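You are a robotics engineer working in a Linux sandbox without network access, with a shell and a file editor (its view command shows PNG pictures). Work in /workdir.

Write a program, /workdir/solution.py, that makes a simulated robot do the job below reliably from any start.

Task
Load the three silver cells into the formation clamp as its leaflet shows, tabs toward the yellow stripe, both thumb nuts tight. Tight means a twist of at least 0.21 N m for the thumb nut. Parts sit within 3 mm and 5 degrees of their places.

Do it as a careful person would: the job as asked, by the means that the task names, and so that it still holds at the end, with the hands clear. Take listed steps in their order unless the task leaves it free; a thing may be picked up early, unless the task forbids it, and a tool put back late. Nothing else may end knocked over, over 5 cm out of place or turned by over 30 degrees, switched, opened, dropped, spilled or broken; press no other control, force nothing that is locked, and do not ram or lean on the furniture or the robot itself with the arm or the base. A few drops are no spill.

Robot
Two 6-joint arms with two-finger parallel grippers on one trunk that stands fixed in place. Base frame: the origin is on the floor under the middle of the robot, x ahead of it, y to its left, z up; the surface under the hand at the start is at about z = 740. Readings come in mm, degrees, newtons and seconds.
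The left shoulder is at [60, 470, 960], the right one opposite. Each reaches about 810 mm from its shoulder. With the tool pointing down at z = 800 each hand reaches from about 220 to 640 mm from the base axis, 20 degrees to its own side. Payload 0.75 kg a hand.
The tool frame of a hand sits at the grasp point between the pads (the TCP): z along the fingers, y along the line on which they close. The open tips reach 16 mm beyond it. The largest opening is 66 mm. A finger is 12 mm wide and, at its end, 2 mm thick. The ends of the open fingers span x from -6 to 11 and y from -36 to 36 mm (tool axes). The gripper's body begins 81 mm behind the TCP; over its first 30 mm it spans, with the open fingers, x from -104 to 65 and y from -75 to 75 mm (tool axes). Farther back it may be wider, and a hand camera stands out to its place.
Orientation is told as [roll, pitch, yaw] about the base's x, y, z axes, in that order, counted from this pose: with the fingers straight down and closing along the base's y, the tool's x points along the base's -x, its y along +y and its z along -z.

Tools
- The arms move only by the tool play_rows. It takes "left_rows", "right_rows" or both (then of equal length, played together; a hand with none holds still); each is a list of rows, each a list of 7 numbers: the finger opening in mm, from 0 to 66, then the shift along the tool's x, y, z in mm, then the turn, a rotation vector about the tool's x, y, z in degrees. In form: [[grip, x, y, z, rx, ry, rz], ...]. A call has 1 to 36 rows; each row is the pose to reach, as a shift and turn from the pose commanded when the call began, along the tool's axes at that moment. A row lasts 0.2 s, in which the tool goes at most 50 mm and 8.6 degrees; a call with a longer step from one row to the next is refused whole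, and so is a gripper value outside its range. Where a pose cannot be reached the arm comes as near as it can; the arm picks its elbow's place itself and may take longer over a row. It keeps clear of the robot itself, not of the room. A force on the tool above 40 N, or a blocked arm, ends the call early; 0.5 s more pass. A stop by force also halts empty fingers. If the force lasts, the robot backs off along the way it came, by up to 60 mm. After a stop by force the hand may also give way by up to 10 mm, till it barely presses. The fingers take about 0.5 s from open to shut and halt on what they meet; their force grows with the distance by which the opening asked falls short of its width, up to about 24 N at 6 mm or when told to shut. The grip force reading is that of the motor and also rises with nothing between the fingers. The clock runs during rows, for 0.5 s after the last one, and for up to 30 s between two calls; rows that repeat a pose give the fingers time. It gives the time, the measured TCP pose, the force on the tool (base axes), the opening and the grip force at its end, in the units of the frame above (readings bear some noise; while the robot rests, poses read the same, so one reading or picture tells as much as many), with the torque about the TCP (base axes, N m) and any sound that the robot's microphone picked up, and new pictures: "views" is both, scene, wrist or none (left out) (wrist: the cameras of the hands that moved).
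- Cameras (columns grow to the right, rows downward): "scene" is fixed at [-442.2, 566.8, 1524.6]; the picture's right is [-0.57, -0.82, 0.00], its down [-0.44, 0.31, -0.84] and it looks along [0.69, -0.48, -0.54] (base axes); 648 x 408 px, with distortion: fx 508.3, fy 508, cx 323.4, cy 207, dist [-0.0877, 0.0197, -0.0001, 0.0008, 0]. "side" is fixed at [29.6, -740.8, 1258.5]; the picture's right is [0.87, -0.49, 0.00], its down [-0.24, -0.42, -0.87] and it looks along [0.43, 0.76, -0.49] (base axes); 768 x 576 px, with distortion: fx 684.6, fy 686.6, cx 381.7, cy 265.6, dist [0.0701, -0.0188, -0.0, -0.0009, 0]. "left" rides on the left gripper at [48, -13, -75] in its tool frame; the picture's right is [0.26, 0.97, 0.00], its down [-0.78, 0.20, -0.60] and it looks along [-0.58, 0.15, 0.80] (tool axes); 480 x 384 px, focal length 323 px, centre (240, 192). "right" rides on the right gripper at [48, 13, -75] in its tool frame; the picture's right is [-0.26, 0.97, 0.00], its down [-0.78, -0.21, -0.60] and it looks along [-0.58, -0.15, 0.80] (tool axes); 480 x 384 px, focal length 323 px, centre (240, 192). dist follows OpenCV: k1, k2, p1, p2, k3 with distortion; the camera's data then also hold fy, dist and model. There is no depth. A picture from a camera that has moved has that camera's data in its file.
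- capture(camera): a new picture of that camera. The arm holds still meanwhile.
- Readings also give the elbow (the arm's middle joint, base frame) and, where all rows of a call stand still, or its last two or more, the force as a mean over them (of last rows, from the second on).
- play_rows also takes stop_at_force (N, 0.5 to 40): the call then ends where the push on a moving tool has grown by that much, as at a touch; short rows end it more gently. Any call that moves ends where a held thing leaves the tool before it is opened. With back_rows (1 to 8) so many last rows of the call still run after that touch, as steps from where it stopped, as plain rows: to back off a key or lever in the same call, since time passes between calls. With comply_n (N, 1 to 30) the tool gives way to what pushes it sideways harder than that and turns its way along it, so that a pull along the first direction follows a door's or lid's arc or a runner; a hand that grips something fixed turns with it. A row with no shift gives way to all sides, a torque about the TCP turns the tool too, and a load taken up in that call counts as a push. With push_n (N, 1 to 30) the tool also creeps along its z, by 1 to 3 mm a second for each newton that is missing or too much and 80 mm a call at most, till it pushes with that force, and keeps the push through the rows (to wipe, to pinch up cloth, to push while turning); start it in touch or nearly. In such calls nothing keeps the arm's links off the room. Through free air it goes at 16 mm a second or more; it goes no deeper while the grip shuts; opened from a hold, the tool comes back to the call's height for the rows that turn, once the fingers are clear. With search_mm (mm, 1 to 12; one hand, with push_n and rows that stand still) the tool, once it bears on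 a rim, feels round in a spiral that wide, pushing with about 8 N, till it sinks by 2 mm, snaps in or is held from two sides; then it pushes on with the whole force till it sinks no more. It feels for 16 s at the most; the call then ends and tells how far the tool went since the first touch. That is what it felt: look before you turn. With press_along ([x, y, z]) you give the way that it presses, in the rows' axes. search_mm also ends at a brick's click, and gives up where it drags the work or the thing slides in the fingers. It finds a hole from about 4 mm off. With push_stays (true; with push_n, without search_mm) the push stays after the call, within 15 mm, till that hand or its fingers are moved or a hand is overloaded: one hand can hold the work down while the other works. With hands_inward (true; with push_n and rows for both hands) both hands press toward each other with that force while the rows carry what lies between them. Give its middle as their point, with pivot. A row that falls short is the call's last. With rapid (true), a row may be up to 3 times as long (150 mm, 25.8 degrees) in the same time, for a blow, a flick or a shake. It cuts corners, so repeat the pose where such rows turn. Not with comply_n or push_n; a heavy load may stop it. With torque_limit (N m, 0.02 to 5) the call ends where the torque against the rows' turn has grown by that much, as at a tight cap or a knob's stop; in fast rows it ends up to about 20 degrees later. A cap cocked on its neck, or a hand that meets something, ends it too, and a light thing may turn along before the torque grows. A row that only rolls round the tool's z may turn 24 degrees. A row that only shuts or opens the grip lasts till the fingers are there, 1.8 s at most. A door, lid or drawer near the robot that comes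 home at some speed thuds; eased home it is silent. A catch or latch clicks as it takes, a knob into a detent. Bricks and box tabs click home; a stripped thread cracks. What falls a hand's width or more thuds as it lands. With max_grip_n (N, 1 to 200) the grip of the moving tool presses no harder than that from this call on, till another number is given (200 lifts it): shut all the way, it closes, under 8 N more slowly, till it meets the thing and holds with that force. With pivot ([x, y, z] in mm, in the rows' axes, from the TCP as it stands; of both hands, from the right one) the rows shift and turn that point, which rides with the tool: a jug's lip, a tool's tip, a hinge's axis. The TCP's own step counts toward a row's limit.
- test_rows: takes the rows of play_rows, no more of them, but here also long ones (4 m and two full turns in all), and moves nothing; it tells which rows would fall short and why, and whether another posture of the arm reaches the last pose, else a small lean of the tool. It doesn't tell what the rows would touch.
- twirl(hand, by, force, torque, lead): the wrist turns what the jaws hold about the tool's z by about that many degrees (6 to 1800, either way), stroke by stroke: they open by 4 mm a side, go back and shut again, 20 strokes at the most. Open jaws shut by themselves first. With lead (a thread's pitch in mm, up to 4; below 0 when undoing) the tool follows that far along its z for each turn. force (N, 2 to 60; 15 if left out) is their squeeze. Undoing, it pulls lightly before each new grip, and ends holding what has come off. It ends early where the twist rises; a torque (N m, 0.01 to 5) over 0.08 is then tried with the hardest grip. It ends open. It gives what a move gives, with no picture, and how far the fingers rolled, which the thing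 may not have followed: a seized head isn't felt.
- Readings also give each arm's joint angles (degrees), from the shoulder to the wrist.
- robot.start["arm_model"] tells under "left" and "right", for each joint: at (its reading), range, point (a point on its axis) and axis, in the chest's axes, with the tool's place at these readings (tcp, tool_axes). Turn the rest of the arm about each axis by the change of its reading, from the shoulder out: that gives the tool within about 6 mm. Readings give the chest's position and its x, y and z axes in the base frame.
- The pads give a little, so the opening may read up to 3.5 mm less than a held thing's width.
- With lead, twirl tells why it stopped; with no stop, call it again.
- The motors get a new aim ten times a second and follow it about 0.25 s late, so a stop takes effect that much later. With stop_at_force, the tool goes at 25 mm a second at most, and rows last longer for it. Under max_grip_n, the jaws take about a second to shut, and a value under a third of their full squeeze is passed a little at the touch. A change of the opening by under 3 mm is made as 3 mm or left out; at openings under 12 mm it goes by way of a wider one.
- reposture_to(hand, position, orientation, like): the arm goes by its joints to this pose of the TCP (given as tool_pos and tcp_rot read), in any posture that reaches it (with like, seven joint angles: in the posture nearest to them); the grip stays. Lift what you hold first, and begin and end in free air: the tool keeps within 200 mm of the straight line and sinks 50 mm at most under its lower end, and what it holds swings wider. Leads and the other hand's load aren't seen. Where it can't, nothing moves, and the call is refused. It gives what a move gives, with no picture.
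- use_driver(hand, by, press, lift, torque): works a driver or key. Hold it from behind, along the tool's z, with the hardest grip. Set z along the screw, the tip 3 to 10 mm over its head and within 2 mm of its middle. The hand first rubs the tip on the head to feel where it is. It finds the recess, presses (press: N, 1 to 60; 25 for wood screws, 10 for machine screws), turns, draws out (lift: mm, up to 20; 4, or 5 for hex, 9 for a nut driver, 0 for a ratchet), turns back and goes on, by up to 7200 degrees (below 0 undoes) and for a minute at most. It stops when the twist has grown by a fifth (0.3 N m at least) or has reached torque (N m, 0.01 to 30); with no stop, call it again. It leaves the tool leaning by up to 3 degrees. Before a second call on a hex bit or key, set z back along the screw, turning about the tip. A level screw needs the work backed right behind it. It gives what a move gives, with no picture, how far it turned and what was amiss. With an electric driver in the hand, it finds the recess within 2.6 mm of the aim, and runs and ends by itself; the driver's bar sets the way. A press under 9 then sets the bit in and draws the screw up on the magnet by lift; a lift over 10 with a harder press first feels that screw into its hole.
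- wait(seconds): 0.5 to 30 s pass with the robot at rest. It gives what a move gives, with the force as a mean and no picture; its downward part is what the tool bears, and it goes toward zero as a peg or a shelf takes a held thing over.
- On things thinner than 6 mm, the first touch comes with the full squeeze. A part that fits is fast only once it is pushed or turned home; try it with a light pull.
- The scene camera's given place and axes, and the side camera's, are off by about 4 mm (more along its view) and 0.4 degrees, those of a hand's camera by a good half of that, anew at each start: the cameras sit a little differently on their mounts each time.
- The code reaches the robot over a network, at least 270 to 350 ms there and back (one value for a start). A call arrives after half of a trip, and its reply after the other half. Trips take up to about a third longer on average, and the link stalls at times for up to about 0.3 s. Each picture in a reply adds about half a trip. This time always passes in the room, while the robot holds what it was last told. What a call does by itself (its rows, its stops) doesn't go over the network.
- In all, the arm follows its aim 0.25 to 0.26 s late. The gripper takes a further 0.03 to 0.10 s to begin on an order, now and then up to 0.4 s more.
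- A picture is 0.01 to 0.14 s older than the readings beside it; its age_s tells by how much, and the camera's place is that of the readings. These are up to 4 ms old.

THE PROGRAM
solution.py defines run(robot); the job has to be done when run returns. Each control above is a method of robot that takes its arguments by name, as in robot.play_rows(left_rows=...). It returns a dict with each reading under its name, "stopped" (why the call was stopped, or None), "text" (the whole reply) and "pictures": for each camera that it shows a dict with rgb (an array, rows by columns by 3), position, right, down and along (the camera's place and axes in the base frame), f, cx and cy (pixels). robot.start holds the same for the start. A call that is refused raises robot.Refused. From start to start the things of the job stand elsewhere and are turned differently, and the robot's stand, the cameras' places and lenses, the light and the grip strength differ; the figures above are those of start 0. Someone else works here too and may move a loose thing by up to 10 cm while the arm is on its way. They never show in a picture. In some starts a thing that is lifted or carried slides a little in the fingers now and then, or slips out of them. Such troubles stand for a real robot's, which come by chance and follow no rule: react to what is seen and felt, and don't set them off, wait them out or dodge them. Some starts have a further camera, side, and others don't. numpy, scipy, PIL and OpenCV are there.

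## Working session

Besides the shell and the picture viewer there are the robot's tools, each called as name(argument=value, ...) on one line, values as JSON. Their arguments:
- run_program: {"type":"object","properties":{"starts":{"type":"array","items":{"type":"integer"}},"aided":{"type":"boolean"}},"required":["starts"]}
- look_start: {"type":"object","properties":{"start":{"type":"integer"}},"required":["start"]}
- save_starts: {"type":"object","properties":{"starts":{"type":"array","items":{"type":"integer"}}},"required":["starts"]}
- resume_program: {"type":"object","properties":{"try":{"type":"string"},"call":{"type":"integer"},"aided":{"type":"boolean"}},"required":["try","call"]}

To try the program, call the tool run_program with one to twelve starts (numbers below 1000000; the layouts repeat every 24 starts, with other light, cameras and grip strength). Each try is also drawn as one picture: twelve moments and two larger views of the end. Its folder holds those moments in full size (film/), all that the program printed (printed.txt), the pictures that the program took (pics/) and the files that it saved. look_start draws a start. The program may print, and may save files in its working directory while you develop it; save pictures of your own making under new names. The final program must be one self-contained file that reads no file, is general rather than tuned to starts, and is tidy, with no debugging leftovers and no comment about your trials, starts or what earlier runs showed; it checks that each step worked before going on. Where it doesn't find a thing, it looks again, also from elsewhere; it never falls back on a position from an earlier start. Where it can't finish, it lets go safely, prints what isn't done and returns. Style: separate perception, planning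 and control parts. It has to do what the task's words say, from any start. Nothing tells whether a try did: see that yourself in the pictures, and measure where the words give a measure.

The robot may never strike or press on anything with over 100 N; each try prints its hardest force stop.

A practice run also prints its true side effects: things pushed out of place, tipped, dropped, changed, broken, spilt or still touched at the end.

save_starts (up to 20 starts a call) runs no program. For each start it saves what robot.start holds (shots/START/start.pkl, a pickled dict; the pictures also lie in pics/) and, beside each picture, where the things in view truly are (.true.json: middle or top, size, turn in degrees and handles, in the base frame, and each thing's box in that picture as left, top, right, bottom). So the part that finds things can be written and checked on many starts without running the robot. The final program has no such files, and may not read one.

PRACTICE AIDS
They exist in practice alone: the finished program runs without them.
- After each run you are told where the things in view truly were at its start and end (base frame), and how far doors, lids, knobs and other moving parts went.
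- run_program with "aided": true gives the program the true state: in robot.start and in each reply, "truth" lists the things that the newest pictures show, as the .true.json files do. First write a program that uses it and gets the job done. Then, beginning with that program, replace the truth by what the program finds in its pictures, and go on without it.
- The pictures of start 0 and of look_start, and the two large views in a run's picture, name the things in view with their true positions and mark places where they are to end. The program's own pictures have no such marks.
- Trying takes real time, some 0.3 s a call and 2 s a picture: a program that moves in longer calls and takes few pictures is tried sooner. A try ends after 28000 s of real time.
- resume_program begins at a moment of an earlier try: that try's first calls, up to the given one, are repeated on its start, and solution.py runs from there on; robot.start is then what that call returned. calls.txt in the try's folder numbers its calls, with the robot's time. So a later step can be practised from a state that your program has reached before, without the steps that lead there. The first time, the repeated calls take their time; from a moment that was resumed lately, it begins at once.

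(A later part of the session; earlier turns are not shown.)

```bash
cd /workdir && wc -l src/*.py && cat build.sh && cat src/a_geometry.py src/b_models.py
```

```text
  106 src/a_geometry.py
  306 src/b_models.py
  275 src/c_vision.py
  130 src/c_xsearch.py
   81 src/d_calibration.py
  114 src/e_scene.py
   72 src/f_kinematics.py
  322 src/g_planner.py
  244 src/h_arm.py
  107 src/i_worker.py
  379 src/j_skills.py
 2136 total
#!/bin/bash
# usage: build.sh [dev files...]
cd /workdir; cat src/*.py "$@" > solution.py; python3 -c "
import ast;ast.parse(open('/workdir/solution.py').read())"
from dataclasses import dataclass
from itertools import product

import cv2
import numpy as np
from scipy.spatial.transform import Rotation

# ======================================================================
# Geometry (millimetres; poses are 4 x 4 matrices)
# ======================================================================

X_AXIS, Y_AXIS, UP = np.eye(3)
FINGERS_DOWN = np.diag([-1.0, 1.0, -1.0])


def pose(position=(0, 0, 0), axes=np.eye(3)):
    out = np.zeros(np.broadcast_shapes(np.shape(position)[:-1], np.shape(axes)[:-2]) + (4, 4))
    out[..., :3, :3], out[..., :3, 3], out[..., 3, 3] = axes, position, 1
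    return out


def inverse(frame):
    return np.linalg.inv(frame)


def apply(frame, points):
    return np.asarray(points, float) @ frame[:3, :3].T + frame[:3, 3]


def unit(vector):
    vector = np.asarray(vector, float)
    return vector / (np.linalg.norm(vector, axis=-1, keepdims=True) + 1e-12)


def rotation(vector):
    """Rotation matrices of rotation vectors in radians."""
    matrices = Rotation.from_rotvec(np.array(vector, float).reshape(-1, 3)).as_matrix()
    return matrices.reshape(np.shape(vector)[:-1] + (3, 3))


def rotation_vector(matrix):
    return Rotation.from_matrix(matrix).as_rotvec()


def turn(axis, degrees):
    return rotation(unit(axis) * np.radians(degrees)[..., None])


def orthonormal(matrix):
    left, _, right = np.linalg.svd(matrix)
    return left @ right


def swing(source, target):
    """Smallest rotation that takes one direction to another."""
    axis = np.cross(source, target)
    return rotation(unit(axis) * np.arctan2(np.linalg.norm(axis), np.dot(source, target)))


def angle_between(first, second):
    return np.degrees(np.arccos(np.clip(np.dot(unit(first), unit(second)), -1, 1)))


def flat_pose(x, y, z, yaw=0.0):
    return pose((x, y, z), turn(UP, yaw))


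def yaw_of(frame):
    return np.degrees(np.arctan2(frame[1, 0] - frame[0, 1], frame[0, 0] + frame[1, 1]))


def tilt_of(frame):
    return angle_between(frame[:3, 2], UP)


def raised(frame, height):
    return pose((0, 0, height)) @ frame


def nudged(frame, step):
    """The frame shifted by step[:3] and turned about its origin by step[3:], in outer axes."""
    return pose(frame[:3, 3] + step[:3], rotation(step[3:]) @ frame[:3, :3])


def difference(frame, reference):
    """The step for which nudged(reference, step) is the frame."""
    return np.r_[frame[:3, 3] - reference[:3, 3],
                 rotation_vector(frame[:3, :3] @ reference[:3, :3].T)]


def gap(frame, reference):
    """Distance in mm and angle in degrees between two frames."""
    step = difference(frame, reference)
    return np.linalg.norm(step[:3]), np.degrees(np.linalg.norm(step[3:]))


def shortened(vector, length):
    return vector * min(1.0, length / (np.linalg.norm(vector) + 1e-9))


def information(shift, degrees):
    """Inverse covariance of a pose from its spreads along and about the three axes."""
    spread = np.r_[np.broadcast_to(shift, 3), np.radians(np.broadcast_to(degrees, 3))]
    return np.diag(1 / spread ** 2)


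# ======================================================================
# Shapes of the kit. A part's frame is the one it has in the clamp: x away
# from the stripe, y along the posts' line, the origin under its middle.
# ======================================================================


def rectangle(x0, x1, y0, y1):
    return np.array([(x0, y0), (x1, y0), (x1, y1), (x0, y1)], float)


def circle(x, y, radius, corners=32):
    angles = np.arange(corners) * 2 * np.pi / corners
    return np.c_[x + radius * np.cos(angles), y + radius * np.sin(angles)]


def rounded(corners, radius):
    """A right-angled outline with its corners rounded."""
    corners, out = np.array(corners, float), []
    for before, here, after in zip(np.roll(corners, 1, 0), corners, np.roll(corners, -1, 0)):
        back, ahead = unit(before - here), unit(after - here)
        out += [here + radius * (back * (1 - np.sin(a)) + ahead * (1 - np.cos(a)))
                for a in np.linspace(0, np.pi / 2, 4)]
    return np.array(out)


def along_outline(outline, spacing):
    """Evenly spaced points of a closed outline, with the normals to their right."""
    steps = np.roll(outline, -1, 0) - outline
    ends = np.cumsum(np.linalg.norm(steps, axis=1))
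    count = max(12, int(ends[-1] / spacing))
    marks = (np.arange(count) + 0.5) * ends[-1] / count
    side = np.searchsorted(ends, marks)
    heading = unit(steps[side])
    points = np.roll(outline, -1, 0)[side] - heading * (ends[side] - marks)[:, None]
    return points, np.c_[heading[:, 1], -heading[:, 0]]


class Prism:
    """An anticlockwise outline, with holes, between two heights.

    edges says what the camera can follow: "silhouette", "top" (the upper rim alone),
    "flanks" (the two sides of a cylinder), "round" (silhouette and flanks) or "none".
    """

    def __init__(self, outline, low, high, paint=None, edges="silhouette", holes=(), spacing=2.5):
        self.outline, self.holes = np.array(outline, float), list(holes)
        self.low, self.high, self.paint, self.edges = low, high, paint, edges
        rings = [along_outline(self.outline, spacing)]
        rings += [along_outline(hole[::-1], 1.5) for hole in self.holes]
        self.rim, self.normals = (np.vstack(column) for column in zip(*rings))
        self.corner = self.outline.min(0) - 2
        size = np.ptp(self.outline, axis=0) + 4
        self.grain = max(0.25, size.max() / 700)
        self.plan = np.zeros((size / self.grain).astype(int)[::-1] + 1, np.uint8)
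        for ring, value in [(self.outline, 1)] + [(hole, 0) for hole in self.holes]:
            cells = np.round((ring - self.corner) / self.grain * 16).astype(np.int32)
            cv2.fillPoly(self.plan, [cells], value, shift=4)
        self.depth = (cv2.distanceTransform(self.plan, cv2.DIST_L2, 5)
                      - cv2.distanceTransform(1 - self.plan, cv2.DIST_L2, 5)) * self.grain

    def depth_at(self, points):
        """How far inside the outline the points lie in plan; below zero outside it."""
        cells = (points[..., :2] - self.corner) / self.grain
        inside = np.clip(cells, 0, np.array(self.plan.shape[::-1]) - 1)
        index = np.round(inside).astype(int)
        return (self.depth[index[..., 1], index[..., 0]]
                - np.linalg.norm(cells - inside, axis=-1) * self.grain)

    def distance(self, points):
        """Distance of points from the solid; below zero inside it."""
        beside = -self.depth_at(points)
        beyond = np.maximum(self.low - points[..., 2], points[..., 2] - self.high)
        return (np.hypot(np.maximum(beside, 0), np.maximum(beyond, 0))
                + np.minimum(np.maximum(beside, beyond), 0))

    def hides(self, eye, points, margin):
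        """Which points the solid, widened by the margin, hides from the eye."""
        rays = points - eye
        rays[np.abs(rays) < 1e-6] = 1e-6
        lower = np.r_[self.outline.min(0) - max(margin, 0), self.low + 0.2]
        upper = np.r_[self.outline.max(0) + max(margin, 0), self.high - 0.2]
        first, second = (lower - eye) / rays, (upper - eye) / rays
        enter = np.maximum(np.minimum(first, second).max(1), 0)
        leave = np.minimum(np.maximum(first, second).min(1), 1)
        hit = enter < leave
        if hit.any():
            stations = enter[hit, None] + (leave - enter)[hit, None] * np.linspace(0, 1, 7)
            hit[hit] = (self.depth_at(eye + stations[..., None] * rays[hit, None]) > -margin).any(1)
        return hit

    def visible_edges(self, eye):
        """Points, tangents and outward directions of the edges that show from the eye."""
        pieces = [np.zeros((3, 0, 3))]
        if self.edges in ("silhouette", "top", "round"):
            near, far = self.high, self.low
            if eye[2] < (self.low + self.high) / 2:
                near, far = far, near
            facing = ((eye[:2] - self.rim) * self.normals).sum(1) > 0
            facing &= self.edges != "top"
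            outward = np.c_[self.normals, np.zeros(len(self.rim))]
            pieces.append([np.c_[self.rim, np.where(facing, far, near)],
                           np.cross(UP, outward), outward])
        if self.edges in ("flanks", "round"):
            middle = self.outline.mean(0)
            radius = np.linalg.norm(self.outline[0] - middle)
            toward = eye[:2] - middle
            spread = np.arccos(min(1.0, radius / (np.linalg.norm(toward) + 1e-9)))
            heights = np.arange(self.low + 1, self.high - 0.5, 2.0)
            for side in (-spread, spread) if spread > 0.6 else ():
                angle = np.arctan2(toward[1], toward[0]) + side
                outward = np.tile([np.cos(angle), np.sin(angle), 0], (len(heights), 1))
                pieces.append([np.c_[middle + radius * outward[:, :2], heights],
                               np.tile(UP, (len(heights), 1)), outward])
        return np.concatenate(pieces, axis=1)


# The kit's frame lies on top of the kit board, between the posts of the clamp as laid out.
BOARD_HEIGHT = 748.0
TABLE_LEVEL = -8.0
BASE_TOP = 14.0
STUB_FOOT = 90.0
POST_TOP = 104.0
THREAD_START = 99.0
PITCH = 1.25
POSTS_Y = (-70.0, 70.0)
WAIST_Y = -12.0

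BOARD = Prism(rectangle(-190, 150, -320, 320), TABLE_LEVEL, 0, "board", spacing=6)
BASE = Prism(rectangle(-62, 34, -95, 95), 0, BASE_TOP, "steel", "top")
STRIPE = Prism(rectangle(-61, -52, -90, 90), BASE_TOP, BASE_TOP + 0.01, "yellow", "top")
POSTS = [Prism(circle(0, y, radius), low, high, None, "flanks")
         for y in POSTS_Y for radius, low, high in ((3.5, BASE_TOP, STUB_FOOT), (4, STUB_FOOT, POST_TOP - 1))]
RESTS = [Prism(rectangle(x - 20, x + 20, y - 3, y + 3), 0, 8, None, "none")
         for x in (-120, -12, 96) for y in (-213, -137)]

BORES = [circle(0, y, 4.5) for y in POSTS_Y]
TRAY_OUTLINE = rounded([
    (-16, -86), (16, -86), (16, -57), (26, -57), (26, -27), (16.5, -27), (16.5, 3), (26, 3),
    (26, 57), (16, 57), (16, 86), (-16, 86), (-16, 57), (-50, 57), (-50, 3), (-16.5, 3),
    (-16.5, -27), (-26, -27), (-26, -57), (-16, -57)], 3)
FENCES = [(-13, 13, -53, -50), (-37, 13, 50, 53), (-22, -19, -47, -31), (19, 22, -47, -31),
          (19, 22, 25, 46), (-39, -26, 7, 10), (-47, -44, 28, 35)]
CELL_OUTLINE = rounded([(-18, -49), (18, -49), (18, 49), (-43, 49), (-43, 11), (-18, 11)], 1.5)

SHAPES = {
    "board": [BOARD] + RESTS,
    "base": [BASE, STRIPE] + POSTS,
    "carrier": [Prism(TRAY_OUTLINE, 0, 8, "orange", holes=BORES)]
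    + [Prism(rectangle(*fence), 8, 11, None, "none") for fence in FENCES],
    "cell": [Prism(CELL_OUTLINE, 1.8, 2.8, "steel", spacing=2)]
    + [Prism(rectangle(-56, -43, y - 3.5, y + 3.5), 1.7, 2.3, None, "none") for y in (20, 41.5)],
    "plate": [Prism(TRAY_OUTLINE, 0, 8, "blue", "top", holes=BORES)],
    "spring": [Prism(circle(0, 0, 8.6), 1, 24, "yellow", "round", spacing=1.2)],
    "bar": [Prism(rectangle(-12, 12, -86, 86), 0, 8, "black", holes=BORES)],
    "nut": [Prism(circle(0, 0, 15), 5, 14, "yellow", "round", spacing=1.2),
            Prism(circle(0, 0, 8), 0, 5, "yellow", "round", spacing=1.5)],
}
# A nut's knurl mirrors its surroundings, so close fits go by its matt top instead.
FACES = {"nut": Prism(circle(0, 0, 14.4, 64), 13, 14, None, "top", holes=[circle(0, 0, 4.4)], spacing=1.2)}


@dataclass(frozen=True)
class Grip:
    """Where a part can be pinched: across that width, along x at yaw 90 and along y at yaw 0."""
    point: tuple
    width: float
    yaw: float = 90
    cost: float = 0
    final: bool = True


@dataclass(frozen=True)
class Kind:
    """How many there are of a part, and how it is held: depth is from grip point to finger tips."""
    count: int
    height: float
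    span: float
    grips: tuple
    depth: float = 3.5
    squeeze: float = 200
    round: bool = False

    @property
    def middle(self):
        return self.height / 2 * UP


TRAY_GRIPS = (Grip((0, WAIST_Y, 4.5), 33), Grip((-37, 30, 4.5), 54, 0, cost=1.5),
              Grip((0, -72, 4.5), 32, cost=10, final=False), Grip((0, 72, 4.5), 32, cost=10, final=False))
KINDS = {
    "carrier": Kind(3, 8, 70, TRAY_GRIPS),
    "cell": Kind(3, 4, 45, (Grip((0, WAIST_Y, 2), 36), Grip((-31, 30, 2), 38, 0, 3, False)), squeeze=12),
    "plate": Kind(1, 8, 70, TRAY_GRIPS),
    "spring": Kind(2, 25, 0, (Grip((0, 0, 14), 17.5),), depth=5, round=True),
    "bar": Kind(1, 8, 70, (Grip((0, 0, 4.5), 24), Grip((0, -20, 4.5), 24, cost=2), Grip((0, 20, 4.5), 24, cost=2))),
    "nut": Kind(2, 14, 0, (Grip((0, 0, 9.5), 30),), depth=5, round=True),
}


def surface_points(solids, spacing):
    """Points spread over the solids' faces."""
    out = []
    for solid in solids:
        low, high = solid.outline.min(0), solid.outline.max(0)
        grid = np.mgrid[low[0]:high[0]:spacing, low[1]:high[1]:spacing].reshape(2, -1).T
        grid = grid[solid.depth_at(grid) > 0.5]
        rim = along_outline(solid.outline, spacing)[0]
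        out += [np.insert(grid, 2, z, 1) for z in (solid.low, solid.high)]
        for z in np.linspace(solid.low, solid.high, 2 + int((solid.high - solid.low) / spacing)):
            out.append(np.insert(rim, 2, z, 1))
    return np.vstack(out)


def thinned(points, count):
    return points[::max(1, len(points) // count)]


SKINS = {kind: surface_points(solids, 1.3) for kind, solids in SHAPES.items()}


@dataclass(eq=False)
class Thing:
    """A rigid thing, where it is believed to be, and how firmly (None: for certain)."""
    kind: str
    pose: np.ndarray
    firmness: np.ndarray = None
    placed: bool = False
    wound: float = 0.0
    expected: int = 0
    matched: int = 0

    @property
    def solids(self):
        return SHAPES[self.kind]

    @property
    def agreement(self):
        return self.matched / max(self.expected, 1)


# The hand, in tool axes. Across a finger, y is counted outward from its pad.
FULL_OPENING = 66.0
PINCH = np.array([3.5, 0.0, 16.1])
FINGER_SECTIONS = np.array([  # z, x from, x to, y from, y to
    (-81, -20.0, 20.0, 4.0, 29.0), (-58, -27.4, 27.0, 7.1, 29.0), (-46, -23.2, 27.0, 6.0, 25.0),
    (-36, -19.7, 18.3, 5.0, 25.5), (-20, -14.1, 15.6, 3.4, 18.3), (16.1, -1.4, 8.4, 0.0, 2.3)])
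FINGER_EDGES = np.array([[(-19.4, 4.9, -35), (-1.4, 0, 16.1)], [(-1.4, 0, 16.1), (8.4, 0, 16.1)],
                         [(8.4, 2.3, 16.1), (11.6, 9.3, 0)]])
HAND_BOXES = np.array([  # lower and upper corners
    [(-22, -75, -110), (22, 75, -80)], [(20, -25, -97), (65, 25, -72)],
    [(-104, -24, -140), (-54, 24, -92)], [(-60, -24, -140), (0, 24, -110)],
    [(-30, -35, -230), (30, 35, -105)]], float)


def finger_corners(opening, side):
    """The four corners of each section of one finger."""
    return np.array([[(x, side * (opening / 2 + y), z) for x in (x0, x1) for y in (y0, y1)]
                     for z, x0, x1, y0, y1 in FINGER_SECTIONS])


class Relief:
    """The height of the work area, cell by cell."""
    GRAIN = 2.0
    CORNER = np.array([-360.0, -700.0])
    SIZE = np.array([400, 700])

    def __init__(self, things, ground=TABLE_LEVEL):
        self.heights = np.zeros(self.SIZE, np.float32) + ground
        for thing in things:
            points = apply(thing.pose, SKINS[thing.kind])
            np.maximum.at(self.heights, self.cells(points), points[:, 2])
        self.spread = {0: self.heights}

    @classmethod
    def grid(cls, height):
        """The middles of all cells, at one height."""
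        cells = np.indices(cls.SIZE).transpose(1, 2, 0)
        return np.insert(cls.CORNER + (cells + 0.5) * cls.GRAIN, 2, height, 2)

    def cells(self, points):
        cells = np.clip(((points[..., :2] - self.CORNER) / self.GRAIN).astype(int), 0, self.SIZE - 1)
        return cells[..., 0], cells[..., 1]

    def under(self, points, radius=0):
        """The greatest height within that radius of each point."""
        if radius not in self.spread:
            width = 2 * round(radius / self.GRAIN) + 1
            disc = cv2.getStructuringElement(cv2.MORPH_ELLIPSE, (width, width))
            self.spread[radius] = cv2.dilate(self.heights, disc)
        return self.spread[radius][self.cells(points)]

    def laid(self, kind, frame):
        """The pose in which a part, let down from that pose without turning, bears on something."""
        points = apply(frame, SKINS[kind])
        return raised(frame, np.percentile(self.under(points) - points[:, 2], 97))

    def settled(self, kind, frame):
        """The pose in which a part, let down from that pose and free to tip, lies lowest."""
        middle = apply(frame, KINDS[kind].middle)
        tips = rotation(np.radians(np.mgrid[-48:49:4, -48:49:4, 0:1].reshape(3, -1).T))
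        points = (apply(frame, thinned(SKINS[kind], 1500)) - middle) @ tips.transpose(0, 2, 1)
        heights = (self.under(points + middle) - points[..., 2]).max(1)
        best = heights.argmin()
        return pose((*middle[:2], heights[best]), tips[best]) @ pose(-middle) @ frame
```

```bash
cd /workdir && cat src/j_skills.py
```

```text
# ======================================================================
# Control: handling the parts
# ======================================================================

UNSURE = information((3, 3, 0.6), (0.8, 0.8, 3))
UNSURE_TIPPED = information((3, 3, 2), (7, 7, 7))
ON_POSTS = information((1, 1, 3), (2.5, 2.5, 0.7))
IN_POCKET = information((2, 2, 1), (2, 2, 2))
ON_THREAD = information((1, 1, 1), (0.3, 0.3, 1))
TIPS = pose(PINCH)


def bore_height(part):
    """The height of the lower mouth of a part's higher bore."""
    return part.pose[2, 3] + KINDS[part.kind].span * abs(part.pose[2, 1])


def on_posts(part, place):
    """Whether a part has its bores round the posts, the same way round as at its place."""
    offset = np.linalg.norm((part.pose - place)[:2, 3])
    return part.kind != "cell" and offset < 4 and bore_height(part) < POST_TOP - 1.7


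class Handler(Lookout):
    """Picks parts up and puts them down."""

    def sight(self, arm, part):
        """Looks afresh at a part that is about to be picked."""
        part.firmness = UNSURE if tilt_of(part.pose) < 3 else UNSURE_TIPPED
        view = self.look(arm)
        if part in self.scene.parts and (part.agreement < 0.45 or part.matched < 12):
            self.scene.forget([part])
            self.scene.discover([view])
        if part not in self.scene.parts:
            raise Setback(f"the {part.kind} is not where it was")

    def close_on(self, arm, kind, width):
        arm.relax()
        arm.set_grip(0, KINDS[kind].squeeze, rows=4)
        if not -5 < arm.opening - width < 3:
            raise Setback(f"the fingers closed to {arm.opening:.0f} mm on the {kind}")

    def take(self, move):
        """Closes the fingers on a part; tells the way in which to lift it."""
        arm, part, spec, grip = move.grasp.arm, move.part, KINDS[move.part.kind], move.grasp.grip
        part.pose = move.source
        closing = (part.pose @ move.approach)[:3, 1]
        upward = unit(UP - closing * closing[2])

        def hand(height):
            return pose(height * upward) @ part.pose @ move.approach

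        arm.grip, hover = move.opening, spec.height - grip.point[2] + spec.depth + 7
        self.travel(arm, hand(45))
        self.sight(arm, part)
        arm.glide(hand(hover))
        self.sight(arm, part)
        arm.align(TIPS, hand(hover) @ TIPS, 30, 1.5)
        arm.glide(hand(4), 6)
        if arm.sink(TIPS, hand(0) @ TIPS) > 3:
            raise Setback(f"the fingers did not get down beside the {part.kind}")
        self.close_on(arm, part.kind, grip.width)
        arm.held, arm.hold, arm.slipped = part, pinched(inverse(arm.tool) @ part.pose, move.grasp), False
        return upward

    def watch(self, arm):
        """Looks with a part in the hand, and checks that it is still there."""
        if arm.opening < min(grip.width for grip in KINDS[arm.held.kind].grips) - 8:
            arm.slipped = True
            raise Setback(f"the {arm.held.kind} slipped out of the fingers")
        self.look(arm)

    def release(self, move, height=30):
        """Lets go of a part that bears on something, and rises from it."""
        arm = move.grasp.arm
        arm.relax()
        arm.held = None
        arm.set_grip(move.grasp.grip.width + 2 * FINGER_GAP, rows=3)
        arm.rise(height)

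    def put(self, move, spot):
        """Sets the part in the hand down on the kit board."""
        arm, part = move.grasp.arm, move.part
        tool = spot @ move.grasp.tool

        def hand(height):
            lowest = apply(tool @ arm.hold, SKINS[part.kind])[:, 2].min()
            return raised(tool, height - lowest)

        self.travel(arm, hand(20))
        self.watch(arm)
        arm.glide(hand(4), 8)
        arm.sink(TIPS, raised(tool, -2) @ TIPS)
        resting = pose(part.pose[:3, 3] * (1, 1, 0), swing(part.pose[:3, 2], UP) @ part.pose[:3, :3])
        self.release(move, 45)
        part.pose = resting
        self.sight(arm, part)

    def enter(self, arm, over):
        """Gets the part in the hand onto the tips of the posts."""
        part = arm.held
        self.travel(arm, over(POST_TOP + 20) @ inverse(arm.hold))
        for _ in range(6):
            self.watch(arm)
            arm.glide(over(POST_TOP + 7) @ inverse(arm.hold))
            self.watch(arm)
            arm.align(arm.hold, over(POST_TOP + 5), KINDS[part.kind].span, 1.2)
            arm.feel(arm.hold, over(THREAD_START - (1 if part.kind == "nut" else 2)), 2.2)
            self.watch(arm)
            if KINDS[part.kind].round and part.pose[2, 3] > THREAD_START + 0.5:
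                arm.seek(3.5)
                self.watch(arm)
            if on_posts(part, over(0)):
                return
            arm.rise(POST_TOP + 16 - part.pose[2, 3], free=False)
        raise Setback(f"the {part.kind} did not go onto the posts")

    def lower(self, arm, over, level):
        """Works the part in the hand down the posts in stages, easing it up where it catches."""
        part, catches = arm.held, 0
        while bore_height(part) > level + 2 and catches < 6:
            height = part.pose[2, 3]
            if height > STUB_FOOT:
                arm.align(arm.hold, over(height), KINDS[part.kind].span, 0.8, tries=2, pressing=True)
            goal = max(level - 3, STUB_FOOT - 8 if height > STUB_FOOT - 2 else height - 22)
            arm.feel(arm.hold, over(goal), 0.8 + 0.2 * catches, 20)
            self.watch(arm)
            if bore_height(part) > max(level + 2, goal + 5.5):
                catches += 1
                arm.glide(over(bore_height(part) + 5) @ inverse(arm.hold), 8, free=False)
                self.watch(arm)

    def thread(self, move, over, level):
        """Lowers the part in the hand down the posts, and checks where it rests."""
        arm, part = move.grasp.arm, move.part
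        self.lower(arm, over, level)
        let_go = part.pose
        self.release(move)
        for guess in (over(level), let_go):
            part.pose, part.firmness = guess, ON_POSTS
            self.scene.observe(arm, arm.picture())
            if part.agreement > 0.5:
                break
        if not on_posts(part, over(level)) or bore_height(part) > level + 3:
            raise Setback(f"the {part.kind} is not down on the stack")

    def seat(self, move, place):
        """Lowers the cell in the hand into its carrier's pocket, and checks where it rests."""
        arm, part, spec = move.grasp.arm, move.part, KINDS[move.part.kind]
        self.travel(arm, raised(place(), 35) @ inverse(arm.hold))
        self.watch(arm)
        arm.glide(raised(place(), 10) @ inverse(arm.hold))
        for _ in range(2):
            self.watch(arm)
            arm.align(arm.hold, raised(place(), 7), spec.span, 1.2)
        arm.feel(arm.hold, raised(place(), -3), 2.0)
        self.watch(arm)
        self.release(move)
        part.firmness = IN_POCKET
        self.look(arm)
        step = difference(part.pose, place())
        if part.agreement < 0.4 or np.abs(step[:2]).max() > 2.2 or np.degrees(np.abs(step[3:]).max()) > 2.5:
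            raise Setback("the cell does not lie in its pocket")

    def withdraw(self, arm, opening):
        """Opens the fingers and rises."""
        arm.relax()
        arm.held = None
        arm.set_grip(opening)
        arm.rise(45)

    def recover(self, move):
        """Brings the hand, empty, clear of everything after a setback."""
        arm, part = move.grasp.arm, move.part
        if arm.held is not None and not arm.slipped and not on_posts(part, move.destination):
            spot = Router(self.arms, self.scene, part, move.destination).spot_for(move.grasp)
            return self.put(move, move.source if spot is None else spot)
        if arm.held is not None and arm.slipped:
            self.scene.forget([part])
        self.withdraw(arm, move.opening)
        self.scene.discover([self.look(arm)])


# ======================================================================
# Control: the thumb nuts
# ======================================================================

RUNNING_TORQUE = 0.13
TIGHT_TORQUE = 0.25
NUT_OPENING = 46.0
NUT_TIPS = 6.0


def counted_height(nut):
    """Where a nut's turns so far have brought it, had there been no stop."""
    return THREAD_START - PITCH * nut.wound / 360


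class Fitter(Handler):
    """Starts, runs down and tightens thumb nuts, stroke by stroke."""

    def find_on_post(self, arm, nut):
        """Looks for a nut where it should be on its post."""
        posts = apply(self.scene.base.pose, [(0, y, 0) for y in POSTS_Y]) * (1, 1, 0)
        post = posts[np.linalg.norm(posts - nut.pose[:3, 3], axis=1).argmin()]
        nut.pose, nut.firmness = pose(post + max(counted_height(nut), STUB_FOOT) * UP), ON_THREAD
        self.look(arm)
        if nut.agreement < 0.4:
            raise Setback("a nut is not on its post")

    def start_nut(self, move, over):
        """Turns the nut in the hand onto its thread, which then has to bear a light pull."""
        arm, nut = move.grasp.arm, move.part
        for _ in range(4):
            self.enter(arm, over)
            nut.wound, _ = arm.screw(nut.pose[:3, 3], FIRST_STROKE, TIGHT_TORQUE, 15)
            height = nut.pose[2, 3]
            arm.rise(4, free=False)
            if nut.pose[2, 3] - height < 1.2:
                self.release(move)
                return self.find_on_post(arm, nut)
            arm.rise(14, free=False)
        raise Setback("the nut did not take its thread")

    def stroke(self, arm, nut, tool, arc, torque, speed):
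        """Grips a nut, turns it, lets go and swings back; tells if it resisted with that torque."""
        self.find_on_post(arm, nut)
        arm.align(TIPS, pose(nut.pose[:3, 3] + NUT_TIPS * UP, tool[:3, :3]), 0, 1.2)
        self.close_on(arm, "nut", 30)
        turned, resisted = arm.screw(nut.pose[:3, 3], arc, torque, speed)
        nut.wound += turned
        arm.relax()
        arm.set_grip(NUT_OPENING)
        arm.follow(arm.circling(nut.pose[:3, 3], turned, 0))
        return resisted

    def run_down(self, arm, nut, tool, arc, until):
        """Winds a nut down to a height, or with no height onto its seat and tight."""
        arm.grip = NUT_OPENING
        self.travel(arm, raised(tool, 25))
        self.look(arm)
        arm.glide(tool)
        while counted_height(nut) > (until or STUB_FOOT - 4):
            seated = self.stroke(arm, nut, tool, arc, RUNNING_TORQUE, 30) and counted_height(nut) < STUB_FOOT + 2
            if seated and self.stroke(arm, nut, tool, 25, TIGHT_TORQUE, 8):
                return
        if until is None:
            raise Setback("a nut did not get tight")

    def wind(self, nut, until=None):
        for _ in range(4):
            found = stroke_for(self.arms, nut.pose[:3, 3] + NUT_TIPS * UP)
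            if found is None:
                break
            arm, tool, arc = found
            try:
                self.run_down(arm, nut, tool, arc, until)
                return arm.rise(35)
            except Setback as setback:
                print(f"{setback}; trying again")
                self.withdraw(arm, NUT_OPENING)
        raise Setback("a nut could not be turned")


# ======================================================================
# Control: the job
# ======================================================================

# The leaflet's steps: the part, and its y and height on the clamp's base.
STEPS = [("carrier", 0, 14.5), ("cell", 0, 22.5), ("carrier", 0, 26.5), ("cell", 0, 34.5), ("carrier", 0, 38.5),
         ("cell", 0, 46.5), ("plate", 0, 51), ("spring", 70, 59.5), ("spring", -70, 59.5), ("bar", 0, 84),
         ("nut", 70, THREAD_START), ("nut", -70, THREAD_START)]
BAR_TOP = 93.0


class Worker(Fitter):
    """Carries out the leaflet's steps."""

    def plan(self, kind, goal, failed):
        """The best first move for a part of a kind; one that lies on the clamp comes first."""
        if self.scene.missing(kind):
            self.search()
        parts = [part for part in self.scene.parts if part.kind == kind and not part.placed]
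        astray = [part for part in parts if gap(part.pose, goal)[0] < 90 and part.pose[2, 3] > BASE_TOP - 3]
        moves = [Router(self.arms, self.scene, part, goal, failed).first_move() for part in astray or parts]
        moves = [move for move in moves if move]
        if not moves:
            raise Setback(f"no {kind} was found within reach")
        return min(moves, key=lambda move: move.cost)

    def carry_out(self, move, place):
        arm, part = move.grasp.arm, move.part
        turned, level = inverse(place()) @ move.destination, place()[2, 3]

        def over(height):
            return raised(place(), height - level) @ turned

        threaded = move.final and on_posts(part, place()) and gap(move.source, move.destination)[1] < 30
        upward = self.take(move)
        if not threaded:
            arm.rise(28, upward)
        self.watch(arm)
        if not move.final:
            return self.put(move, move.destination)
        if part.kind == "cell":
            self.seat(move, place)
        elif part.kind == "nut":
            self.start_nut(move, over)
        else:
            if not threaded:
                self.enter(arm, over)
            self.thread(move, over, level)
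        part.placed = True

    def attempt(self, move, place):
        """Carries out a move, and leaves the hand empty however it goes; tells if it went well."""
        try:
            self.carry_out(move, place)
            return True
        except Setback as setback:
            print(f"{setback}; trying again")
        for _ in range(3):
            try:
                self.recover(move)
                return False
            except Setback as setback:
                print(f"{setback}; backing off")
        raise Setback(f"the {move.grasp.arm.side} hand could not be got clear")

    def do_step(self, kind, y, z):
        carriers = [part for part in self.scene.parts if part.kind == "carrier" and part.placed]

        def place():
            under = max(carriers, key=lambda part: part.pose[2, 3]) if kind == "cell" else self.scene.base
            return flat_pose(*apply(under.pose, (0, y, 0))[:2], z, yaw_of(under.pose))

        failed = []
        for _ in range(12):
            move = self.plan(kind, place(), failed)
            if not self.attempt(move, place):
                failed.append(move.grasp)
            if move.part.placed:
                return move.part
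        raise Setback(f"the {kind} could not be put in place")

    def do_nuts(self):
        """The nuts go down by turns, so that the bar stays level."""
        first = self.do_step(*STEPS[-2])
        self.wind(first, BAR_TOP)
        second = self.do_step(*STEPS[-1])
        self.wind(second)
        self.wind(first)

    def work(self):
        self.survey()
        for step in STEPS[:-2]:
            self.do_step(*step)
        self.do_nuts()

    def clear_hands(self):
        for arm in self.arms:
            try:
                if arm.held is not None:
                    self.withdraw(arm, arm.opening + 2 * FINGER_GAP)
                self.park(arm)
            except Setback as setback:
                print(setback)


def run(robot):
    worker = Worker(robot)
    try:
        worker.work()
        print("Done: the three cells are loaded and both thumb nuts are tight.")
    except Setback as setback:
        placed = sum(part.placed for part in worker.scene.parts)
        left = [f"the {kind}" for kind, _, _ in STEPS[placed:]] + ["tightening the nuts"]
        print(f"Stopped, as {setback}. Not done: {', '.join(left)}.")
    worker.clear_hands()
```

```bash
cd /workdir && cat src/h_arm.py src/i_worker.py
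```

```text
# ======================================================================
# Control: moving one arm
# ======================================================================


class Setback(Exception):
    """A step did not work, but may on another attempt."""


class Halt(Setback):
    """A move ended before its last row."""


class Arm:
    """Moves one hand to true poses, allowing for the sag and friction of its joints."""

    # Degrees by which a joint's command lies beyond its reading at rest, and the width of the
    # band about that within which its friction holds it still. Both are learnt anew on the way.
    SAG = np.array([0, -1.1, -0.6, 0, 0, 0])
    PLAY = np.array([0.55, 1.4, 0.6, 0.16, 0.26, 0.6])
    EASING = np.array([0.88, 0.94, 0.98, 1.0])

    def __init__(self, robot, side):
        self.robot, self.side = robot, side
        self.sign = 1 if side == "left" else -1
        self.kinematics = Kinematics(robot.start, side)
        self.reply = robot.start
        self.reading = tool_reading(robot.start, side)
        self.nominal_mount = inverse(self.reading) @ camera_reading(robot.start["pictures"][side])
        self.calibration = Calibration(self.kinematics, self.nominal_mount)
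        self.reset_command()
        self.grip, self.squeeze = FULL_OPENING, None
        self.held, self.hold, self.slipped = None, None, False

    @property
    def tool(self):
        return self.calibration.true_tool(self.reading)

    @property
    def opening(self):
        return self.reply[self.side + "_gripper_width"]

    @property
    def joints(self):
        return self.kinematics.joints(self.reading)

    @property
    def lead(self):
        return self.command - self.joints

    def reset_command(self):
        """Takes the command to be that of the arm at rest, as it is after a stop."""
        self.command = self.joints + self.SAG
        self.lower, self.upper = self.SAG - self.PLAY / 2, self.SAG + self.PLAY / 2

    def read(self, reply):
        self.reply, self.reading = reply, tool_reading(reply, self.side)
        self.calibration.travel(self.reading)
        if self.held is not None:
            self.held.pose = self.tool @ self.hold
        return reply

    def picture(self):
        return self.robot.capture(camera=self.side)["pictures"][self.side]

    def play(self, commands, **options):
        """Commands a series of joint angles, one a row, in one call; tells what stopped it."""
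        origin = inverse(self.kinematics.tool(self.command))
        steps = [origin @ self.kinematics.tool(command) for command in commands]
        rows = [[float(self.grip), *step[:3, 3].tolist(),
                 *np.degrees(rotation_vector(step[:3, :3])).tolist()] for step in steps]
        try:
            reply = self.read(self.robot.play_rows(**{self.side + "_rows": rows}, **options))
        except self.robot.Refused as refusal:
            raise Setback(f"a move was refused: {refusal}") from refusal
        stopped = reply["stopped"] or ("out of reach" in reply["text"] and "out of reach")
        self.command = commands[-1]
        if stopped:
            self.reset_command()
        if stopped and "left the tool" in stopped:
            self.slipped = True
            raise Setback(f"something slipped out of the {self.side} hand")
        return stopped

    def learn(self, moved):
        """Takes the leads, after the joints turned by so much in free air, for their bands' edges."""
        lead, least, most = self.lead, 0.5 * self.PLAY, 1.8 * self.PLAY
        rising, falling = (moved > 0.12) | (lead > self.upper), (moved < -0.12) | (lead < self.lower)
        self.upper = self.upper + 0.7 * rising * (lead - self.upper)
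        self.lower = self.lower + 0.7 * falling * (lead - self.lower)
        width = np.clip(self.upper - self.lower, least, most)
        self.lower = np.where(rising, self.upper - width, self.lower)
        self.upper = self.lower + width

    def follow(self, route, speed=30.0, free=True, **options):
        """Goes through a list of joint angles at up to that many mm a row, easing in and out."""
        route = np.array([self.joints] + list(route))
        tools = [self.kinematics.tool(joints) for joints in route]
        legs = [gap(a, b) for a, b in zip(tools, tools[1:])]
        marks = np.r_[0, np.cumsum([max(mm, 5 * degrees, 1e-4) / speed for mm, degrees in legs])]
        pace = np.r_[0.5, np.ones(int(np.ceil(marks[-1]))), 0.4, 0.05, 0.02]
        stations = np.r_[0, np.cumsum(pace)] * marks[-1] / pace.sum()
        path = np.array([np.interp(stations, marks, column) for column in route.T]).T
        lead, commands = self.lead, []
        for before, here in zip(path, path[1:]):
            lead = np.clip(lead + 5 * (here - before), self.lower, self.upper)
            commands.append(here + lead)
        for first in range(0, len(commands), 34):
            stopped = self.play(commands[first:first + 34], **options)
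            if stopped:
                raise Halt(f"the {self.side} arm was stopped: {stopped}")
        if free and gap(tools[0], tools[-1])[0] > 90:
            drift = 0.7 * (self.lead - lead)
            self.lower, self.upper = self.lower + drift, self.upper + drift
        elif free:
            self.learn(self.joints - route[0])

    def slopes(self, frame):
        """Nudge, in the kit's axes, of a frame that rides with the tool, for a degree of each joint."""
        into = np.kron(np.eye(2), self.calibration.base()[:3, :3])
        return into @ self.kinematics.jacobian(self.joints, frame[:3, 3])

    def turns_for(self, frame, step, shoulders=(0, 1)):
        """The joint turns that nudge a frame by a small step, and the play to take up before.

        The waist and shoulder stick, so the wrist stands in for them at the price of a slight
        tilt where they would have to reverse.
        """
        lead = self.lead
        scale = np.r_[0.4, 0.4, 0.6, np.radians([1.0, 1.0, 0.25])]
        slopes, wanted = self.slopes(frame) / scale[:, None], step / scale
        effort = np.diag([6.0, 1.0, 0.5, 0.1, 0.1, 0.1])
        options = []
        for waist, shoulder in product((0, 1), shoulders):
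            used = slopes * (waist, shoulder, 1, 1, 1, 1)
            turns = np.linalg.solve(used.T @ used + effort, used.T @ wanted)
            play = np.where(turns > 0, np.maximum(self.upper - lead, 0),
                            np.minimum(self.lower - lead, 0)) * (np.abs(turns) > 0.04)
            cost = np.sum((wanted - used @ turns) ** 2) + turns @ effort @ turns + 3 * np.abs(play[:2]).sum()
            options.append((cost, turns, play * (0.8, 0.85, 0.6, 0, 0, 0.5)))
        return min(options, key=lambda option: option[0])[1:]

    def trim(self, frame, step, pressing=False):
        """Nudges a frame that rides with the tool by a small step."""
        before, turns = self.joints, sum(self.turns_for(frame, step))
        shares = np.r_[np.linspace(0, self.EASING[0], 2 + int(np.abs(turns).max() / 1.2))[1:-1], self.EASING]
        if not self.play(self.command + turns * shares[:, None]) and not pressing:
            self.learn(self.joints - before)

    def feel(self, frame, target, sway, rows=24):
        """Lowers a frame slowly toward a target while the wrist circles it by up to sway mm."""
        turns, play = self.turns_for(frame, self.correction(frame, target), shoulders=(1,))
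        wrist = np.vstack([np.zeros((3, 2)), np.linalg.pinv(self.slopes(frame)[[0, 1, 5], 3:])[:, :2]])
        commands = []
        for n in range(1, rows + 1):
            circling = sway * np.sin(np.pi * n / rows) * np.array([np.cos(1.1 * n), np.sin(1.1 * n)])
            commands.append(self.command + play * min(1, n / 3) + turns * min(1, 1.6 * n / rows)
                            + wrist @ circling)
        self.play(commands)

    def seek(self, radius):
        """Presses down lightly and feels round for a hole."""
        down = self.kinematics.tool(self.command)[:3, :3].T @ -UP
        self.play([self.command] * 3, push_n=4, search_mm=radius, press_along=down.tolist())
        self.reset_command()

    def correction(self, frame, target):
        """The step that takes a frame to its target, less the share that is mere scatter."""
        step = difference(target, self.tool @ frame)
        step[:3] -= 0.4 * shortened(step[:3], 1.2)
        return step

    def glide(self, goal, speed=15.0, free=True):
        """Takes the tool straight to a pose close by."""
        start = self.tool
        step = difference(goal, start)
        joints = self.calibration.joints_for(np.array([nudged(start, step * n / 6) for n in range(7)]))
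        self.follow(self.joints + joints[1:] - joints[0], speed, free)

    def circling(self, centre, degrees, drop):
        """Joint angles that turn the hand about the vertical through a point."""
        shares = np.linspace(0, 1, 13)
        spins = pose(centre - drop * shares[:, None] * UP, turn(UP, degrees * shares)) @ pose(-centre)
        joints = self.calibration.joints_for(spins @ self.tool)
        return self.joints + joints[1:] - joints[0]

    def screw(self, centre, degrees, torque, speed=30.0):
        """Turns what the hand grips clockwise; tells how far, and if the twist rose by that torque."""
        before = self.tool
        try:
            self.follow(self.circling(centre, -degrees, PITCH * degrees / 360), speed, False, torque_limit=torque)
            resisted = False
        except Halt as halt:
            if "torque" not in str(halt) and "twist" not in str(halt):
                raise
            resisted = True
        return -yaw_of(self.tool @ inverse(before)), resisted

    def rise(self, height, direction=UP, free=True):
        self.glide(within_reach(self, pose(height * direction) @ self.tool), free=free)

    def miss(self, frame, target, span):
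        """How far sideways a frame that rides with the tool is off its target, out to a span."""
        step = difference(target, self.tool @ frame)
        swing_out = np.cross(step[3:], span * target[:3, 1])
        return max(np.linalg.norm((step[:3] + side * swing_out)[:2]) for side in (-1, 1))

    def align(self, frame, target, span, tolerance, tries=7, pressing=False):
        """Trims until a frame that rides with the tool is near its target; tells if it is."""
        for n in range(tries + 1):
            step = self.correction(frame, target)
            if self.miss(frame, target, span) < tolerance * (1 + n / 10) and abs(step[2]) < 2:
                return True
            if n < tries:
                self.trim(frame, step, pressing)
        return False

    def sink(self, frame, target, near=1.0, push=5.0):
        """Lowers a frame till it is near a target or held up; tells how many mm above it it stays."""
        owed = 0.0
        for _ in range(6):
            height = (self.tool @ frame)[2, 3]
            if height - target[2, 3] < near or owed > 0.8 * push:
                break
            step = self.correction(frame, target)
            step[2] = max(step[2] - 0.7, owed - push)
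            self.trim(frame, step, pressing=True)
            owed = max(0.0, owed - step[2] - height + (self.tool @ frame)[2, 3])
        return (self.tool @ frame)[2, 3] - target[2, 3]

    def relax(self):
        """Takes back what the command lies beyond the joints' friction."""
        lead = self.lead
        eased = np.clip(lead, self.lower - 0.15, self.upper + 0.15)
        if np.abs(eased - lead).max() > 0.1:
            self.play([self.joints + eased] * 2)

    def set_grip(self, opening, squeeze=200, rows=3):
        self.grip = float(np.clip(opening, 0, FULL_OPENING))
        options = {} if squeeze == self.squeeze else {"max_grip_n": squeeze}
        self.squeeze = squeeze
        return self.play([self.command] * rows, **options)


# ======================================================================
# Control: looking about
# ======================================================================

# Poses as (x, y, z, yaw, lean): the first two lists in the robot's frame for the left arm and mirrored
# for the right one, the others in the kit's frame.
PARKED = (300, 380, 1020, 0, 0)
OVERVIEWS = [(320, 110, 1075, -25, 14), (290, 70, 1090, -8, 0), (330, 30, 1020, -40, 10), (330, 200, 1050, 20, 10)]
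SURVEY = {
    "right": [(-110, -330, 190, 80), (-190, -130, 190, 0), (-20, -130, 200, -90), (-50, -360, 190, 10),
              (-210, -300, 220, 0)],
    "left": [(-90, 330, 190, -80), (-200, 40, 200, 0), (-20, 120, 200, 90), (-190, 260, 220, 0)],
}


class Lookout:
    """Both arms and what is known of the scene."""

    def __init__(self, robot):
        self.robot, self.scene = robot, Scene()
        self.arms = [Arm(robot, "right"), Arm(robot, "left")]

    def go_uncalibrated(self, arm, x, y, z, yaw, lean):
        arm.follow([arm.kinematics.joints(hand_pose((x, arm.sign * y, z), arm.sign * yaw, lean))])

    def park(self, arm):
        x, y, z, yaw, _ = PARKED
        goal = arm.calibration.base() @ hand_pose((x, arm.sign * y, z), yaw)
        if gap(arm.tool, goal)[0] > 40:
            arm.follow(path(arm, goal, self.scene.relief(arm.held)))

    def travel(self, arm, goal):
        """Takes a hand to a pose, with the other one out of its way."""
        for other in self.arms:
            if other is not arm:
                self.park(other)
        arm.follow(path(arm, goal, self.scene.relief(arm.held)))

    def look(self, arm):
        """Takes a picture; parts that are not where they were are looked for in it."""
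        view = self.scene.observe(arm, arm.picture())
        gone = [part for part in self.scene.parts if part is not arm.held and not part.placed
                and part.expected > 40 and part.agreement < 0.2]
        if gone:
            self.scene.forget(gone)
            self.scene.discover([view])
        return view

    def inspect(self, point, views=1, distance=170, first=0):
        """Looks at a point from that many sides."""
        for arm, tool in viewpoints(self.arms, point, self.scene.relief(), distance)[first:first + views]:
            self.travel(arm, tool)
            yield self.look(arm)

    def find_kit(self, arm):
        """Finds the kit board, and the camera's place on the hand, with one arm."""
        for overview in OVERVIEWS:
            self.go_uncalibrated(arm, *overview)
            picture = arm.picture()
            colour = board_colour(picture)
            if colour is None:
                continue
            shots = [(picture, arm.opening), (self.robot.start["pictures"][arm.side], arm.opening)]
            arm.calibration.mount = mount_from_fingers(shots, arm.nominal_mount, colour)
            if self.scene.find_kit(arm, picture, colour):
                return
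        raise Setback("the clamp and its kit board were not found")

    def sweep_kit(self, arm, shift=(0, 0, 0), twist=0):
        """An arm's views of its half of the kit."""
        views = []
        for x, y, z, yaw in SURVEY[arm.side]:
            self.travel(arm, pose(shift) @ hand_pose((x, y, z), yaw + twist))
            views.append(self.look(arm))
        return views

    def examine(self, views):
        """Finds missing parts in the views, with a closer look at yellow spots that stay unexplained."""
        self.scene.discover(views)
        for spot in yellow_spots(views, self.scene.things)[:3]:
            if self.scene.missing("spring") or self.scene.missing("nut"):
                self.scene.discover(views + list(self.inspect(spot, views=2, distance=150)))

    def survey(self):
        """Calibrates both arms against the kit board and finds the parts."""
        views = []
        for arm in self.arms:
            self.go_uncalibrated(arm, *PARKED)
        for arm in self.arms:
            self.find_kit(arm)
            views += self.sweep_kit(arm)
            self.park(arm)
        self.scene.discover(views)
        self.scene.ground = np.maximum(self.scene.ground, foreign_heights(views, self.scene.things))
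        self.examine(views)

    def search(self):
        """Looks for missing parts: where things were last seen, then all over, also from elsewhere."""
        while self.scene.last_seen:
            place = self.scene.last_seen.pop()
            if self.scene.incomplete:
                self.examine(list(self.inspect(place, views=2, distance=260)))
        for shift, twist in (((0, 0, 0), 0), ((-25, 30, 30), 30), ((15, -30, 30), -30)):
            if self.scene.incomplete:
                self.examine([view for arm in self.arms for view in self.sweep_kit(arm, shift, twist)])
```

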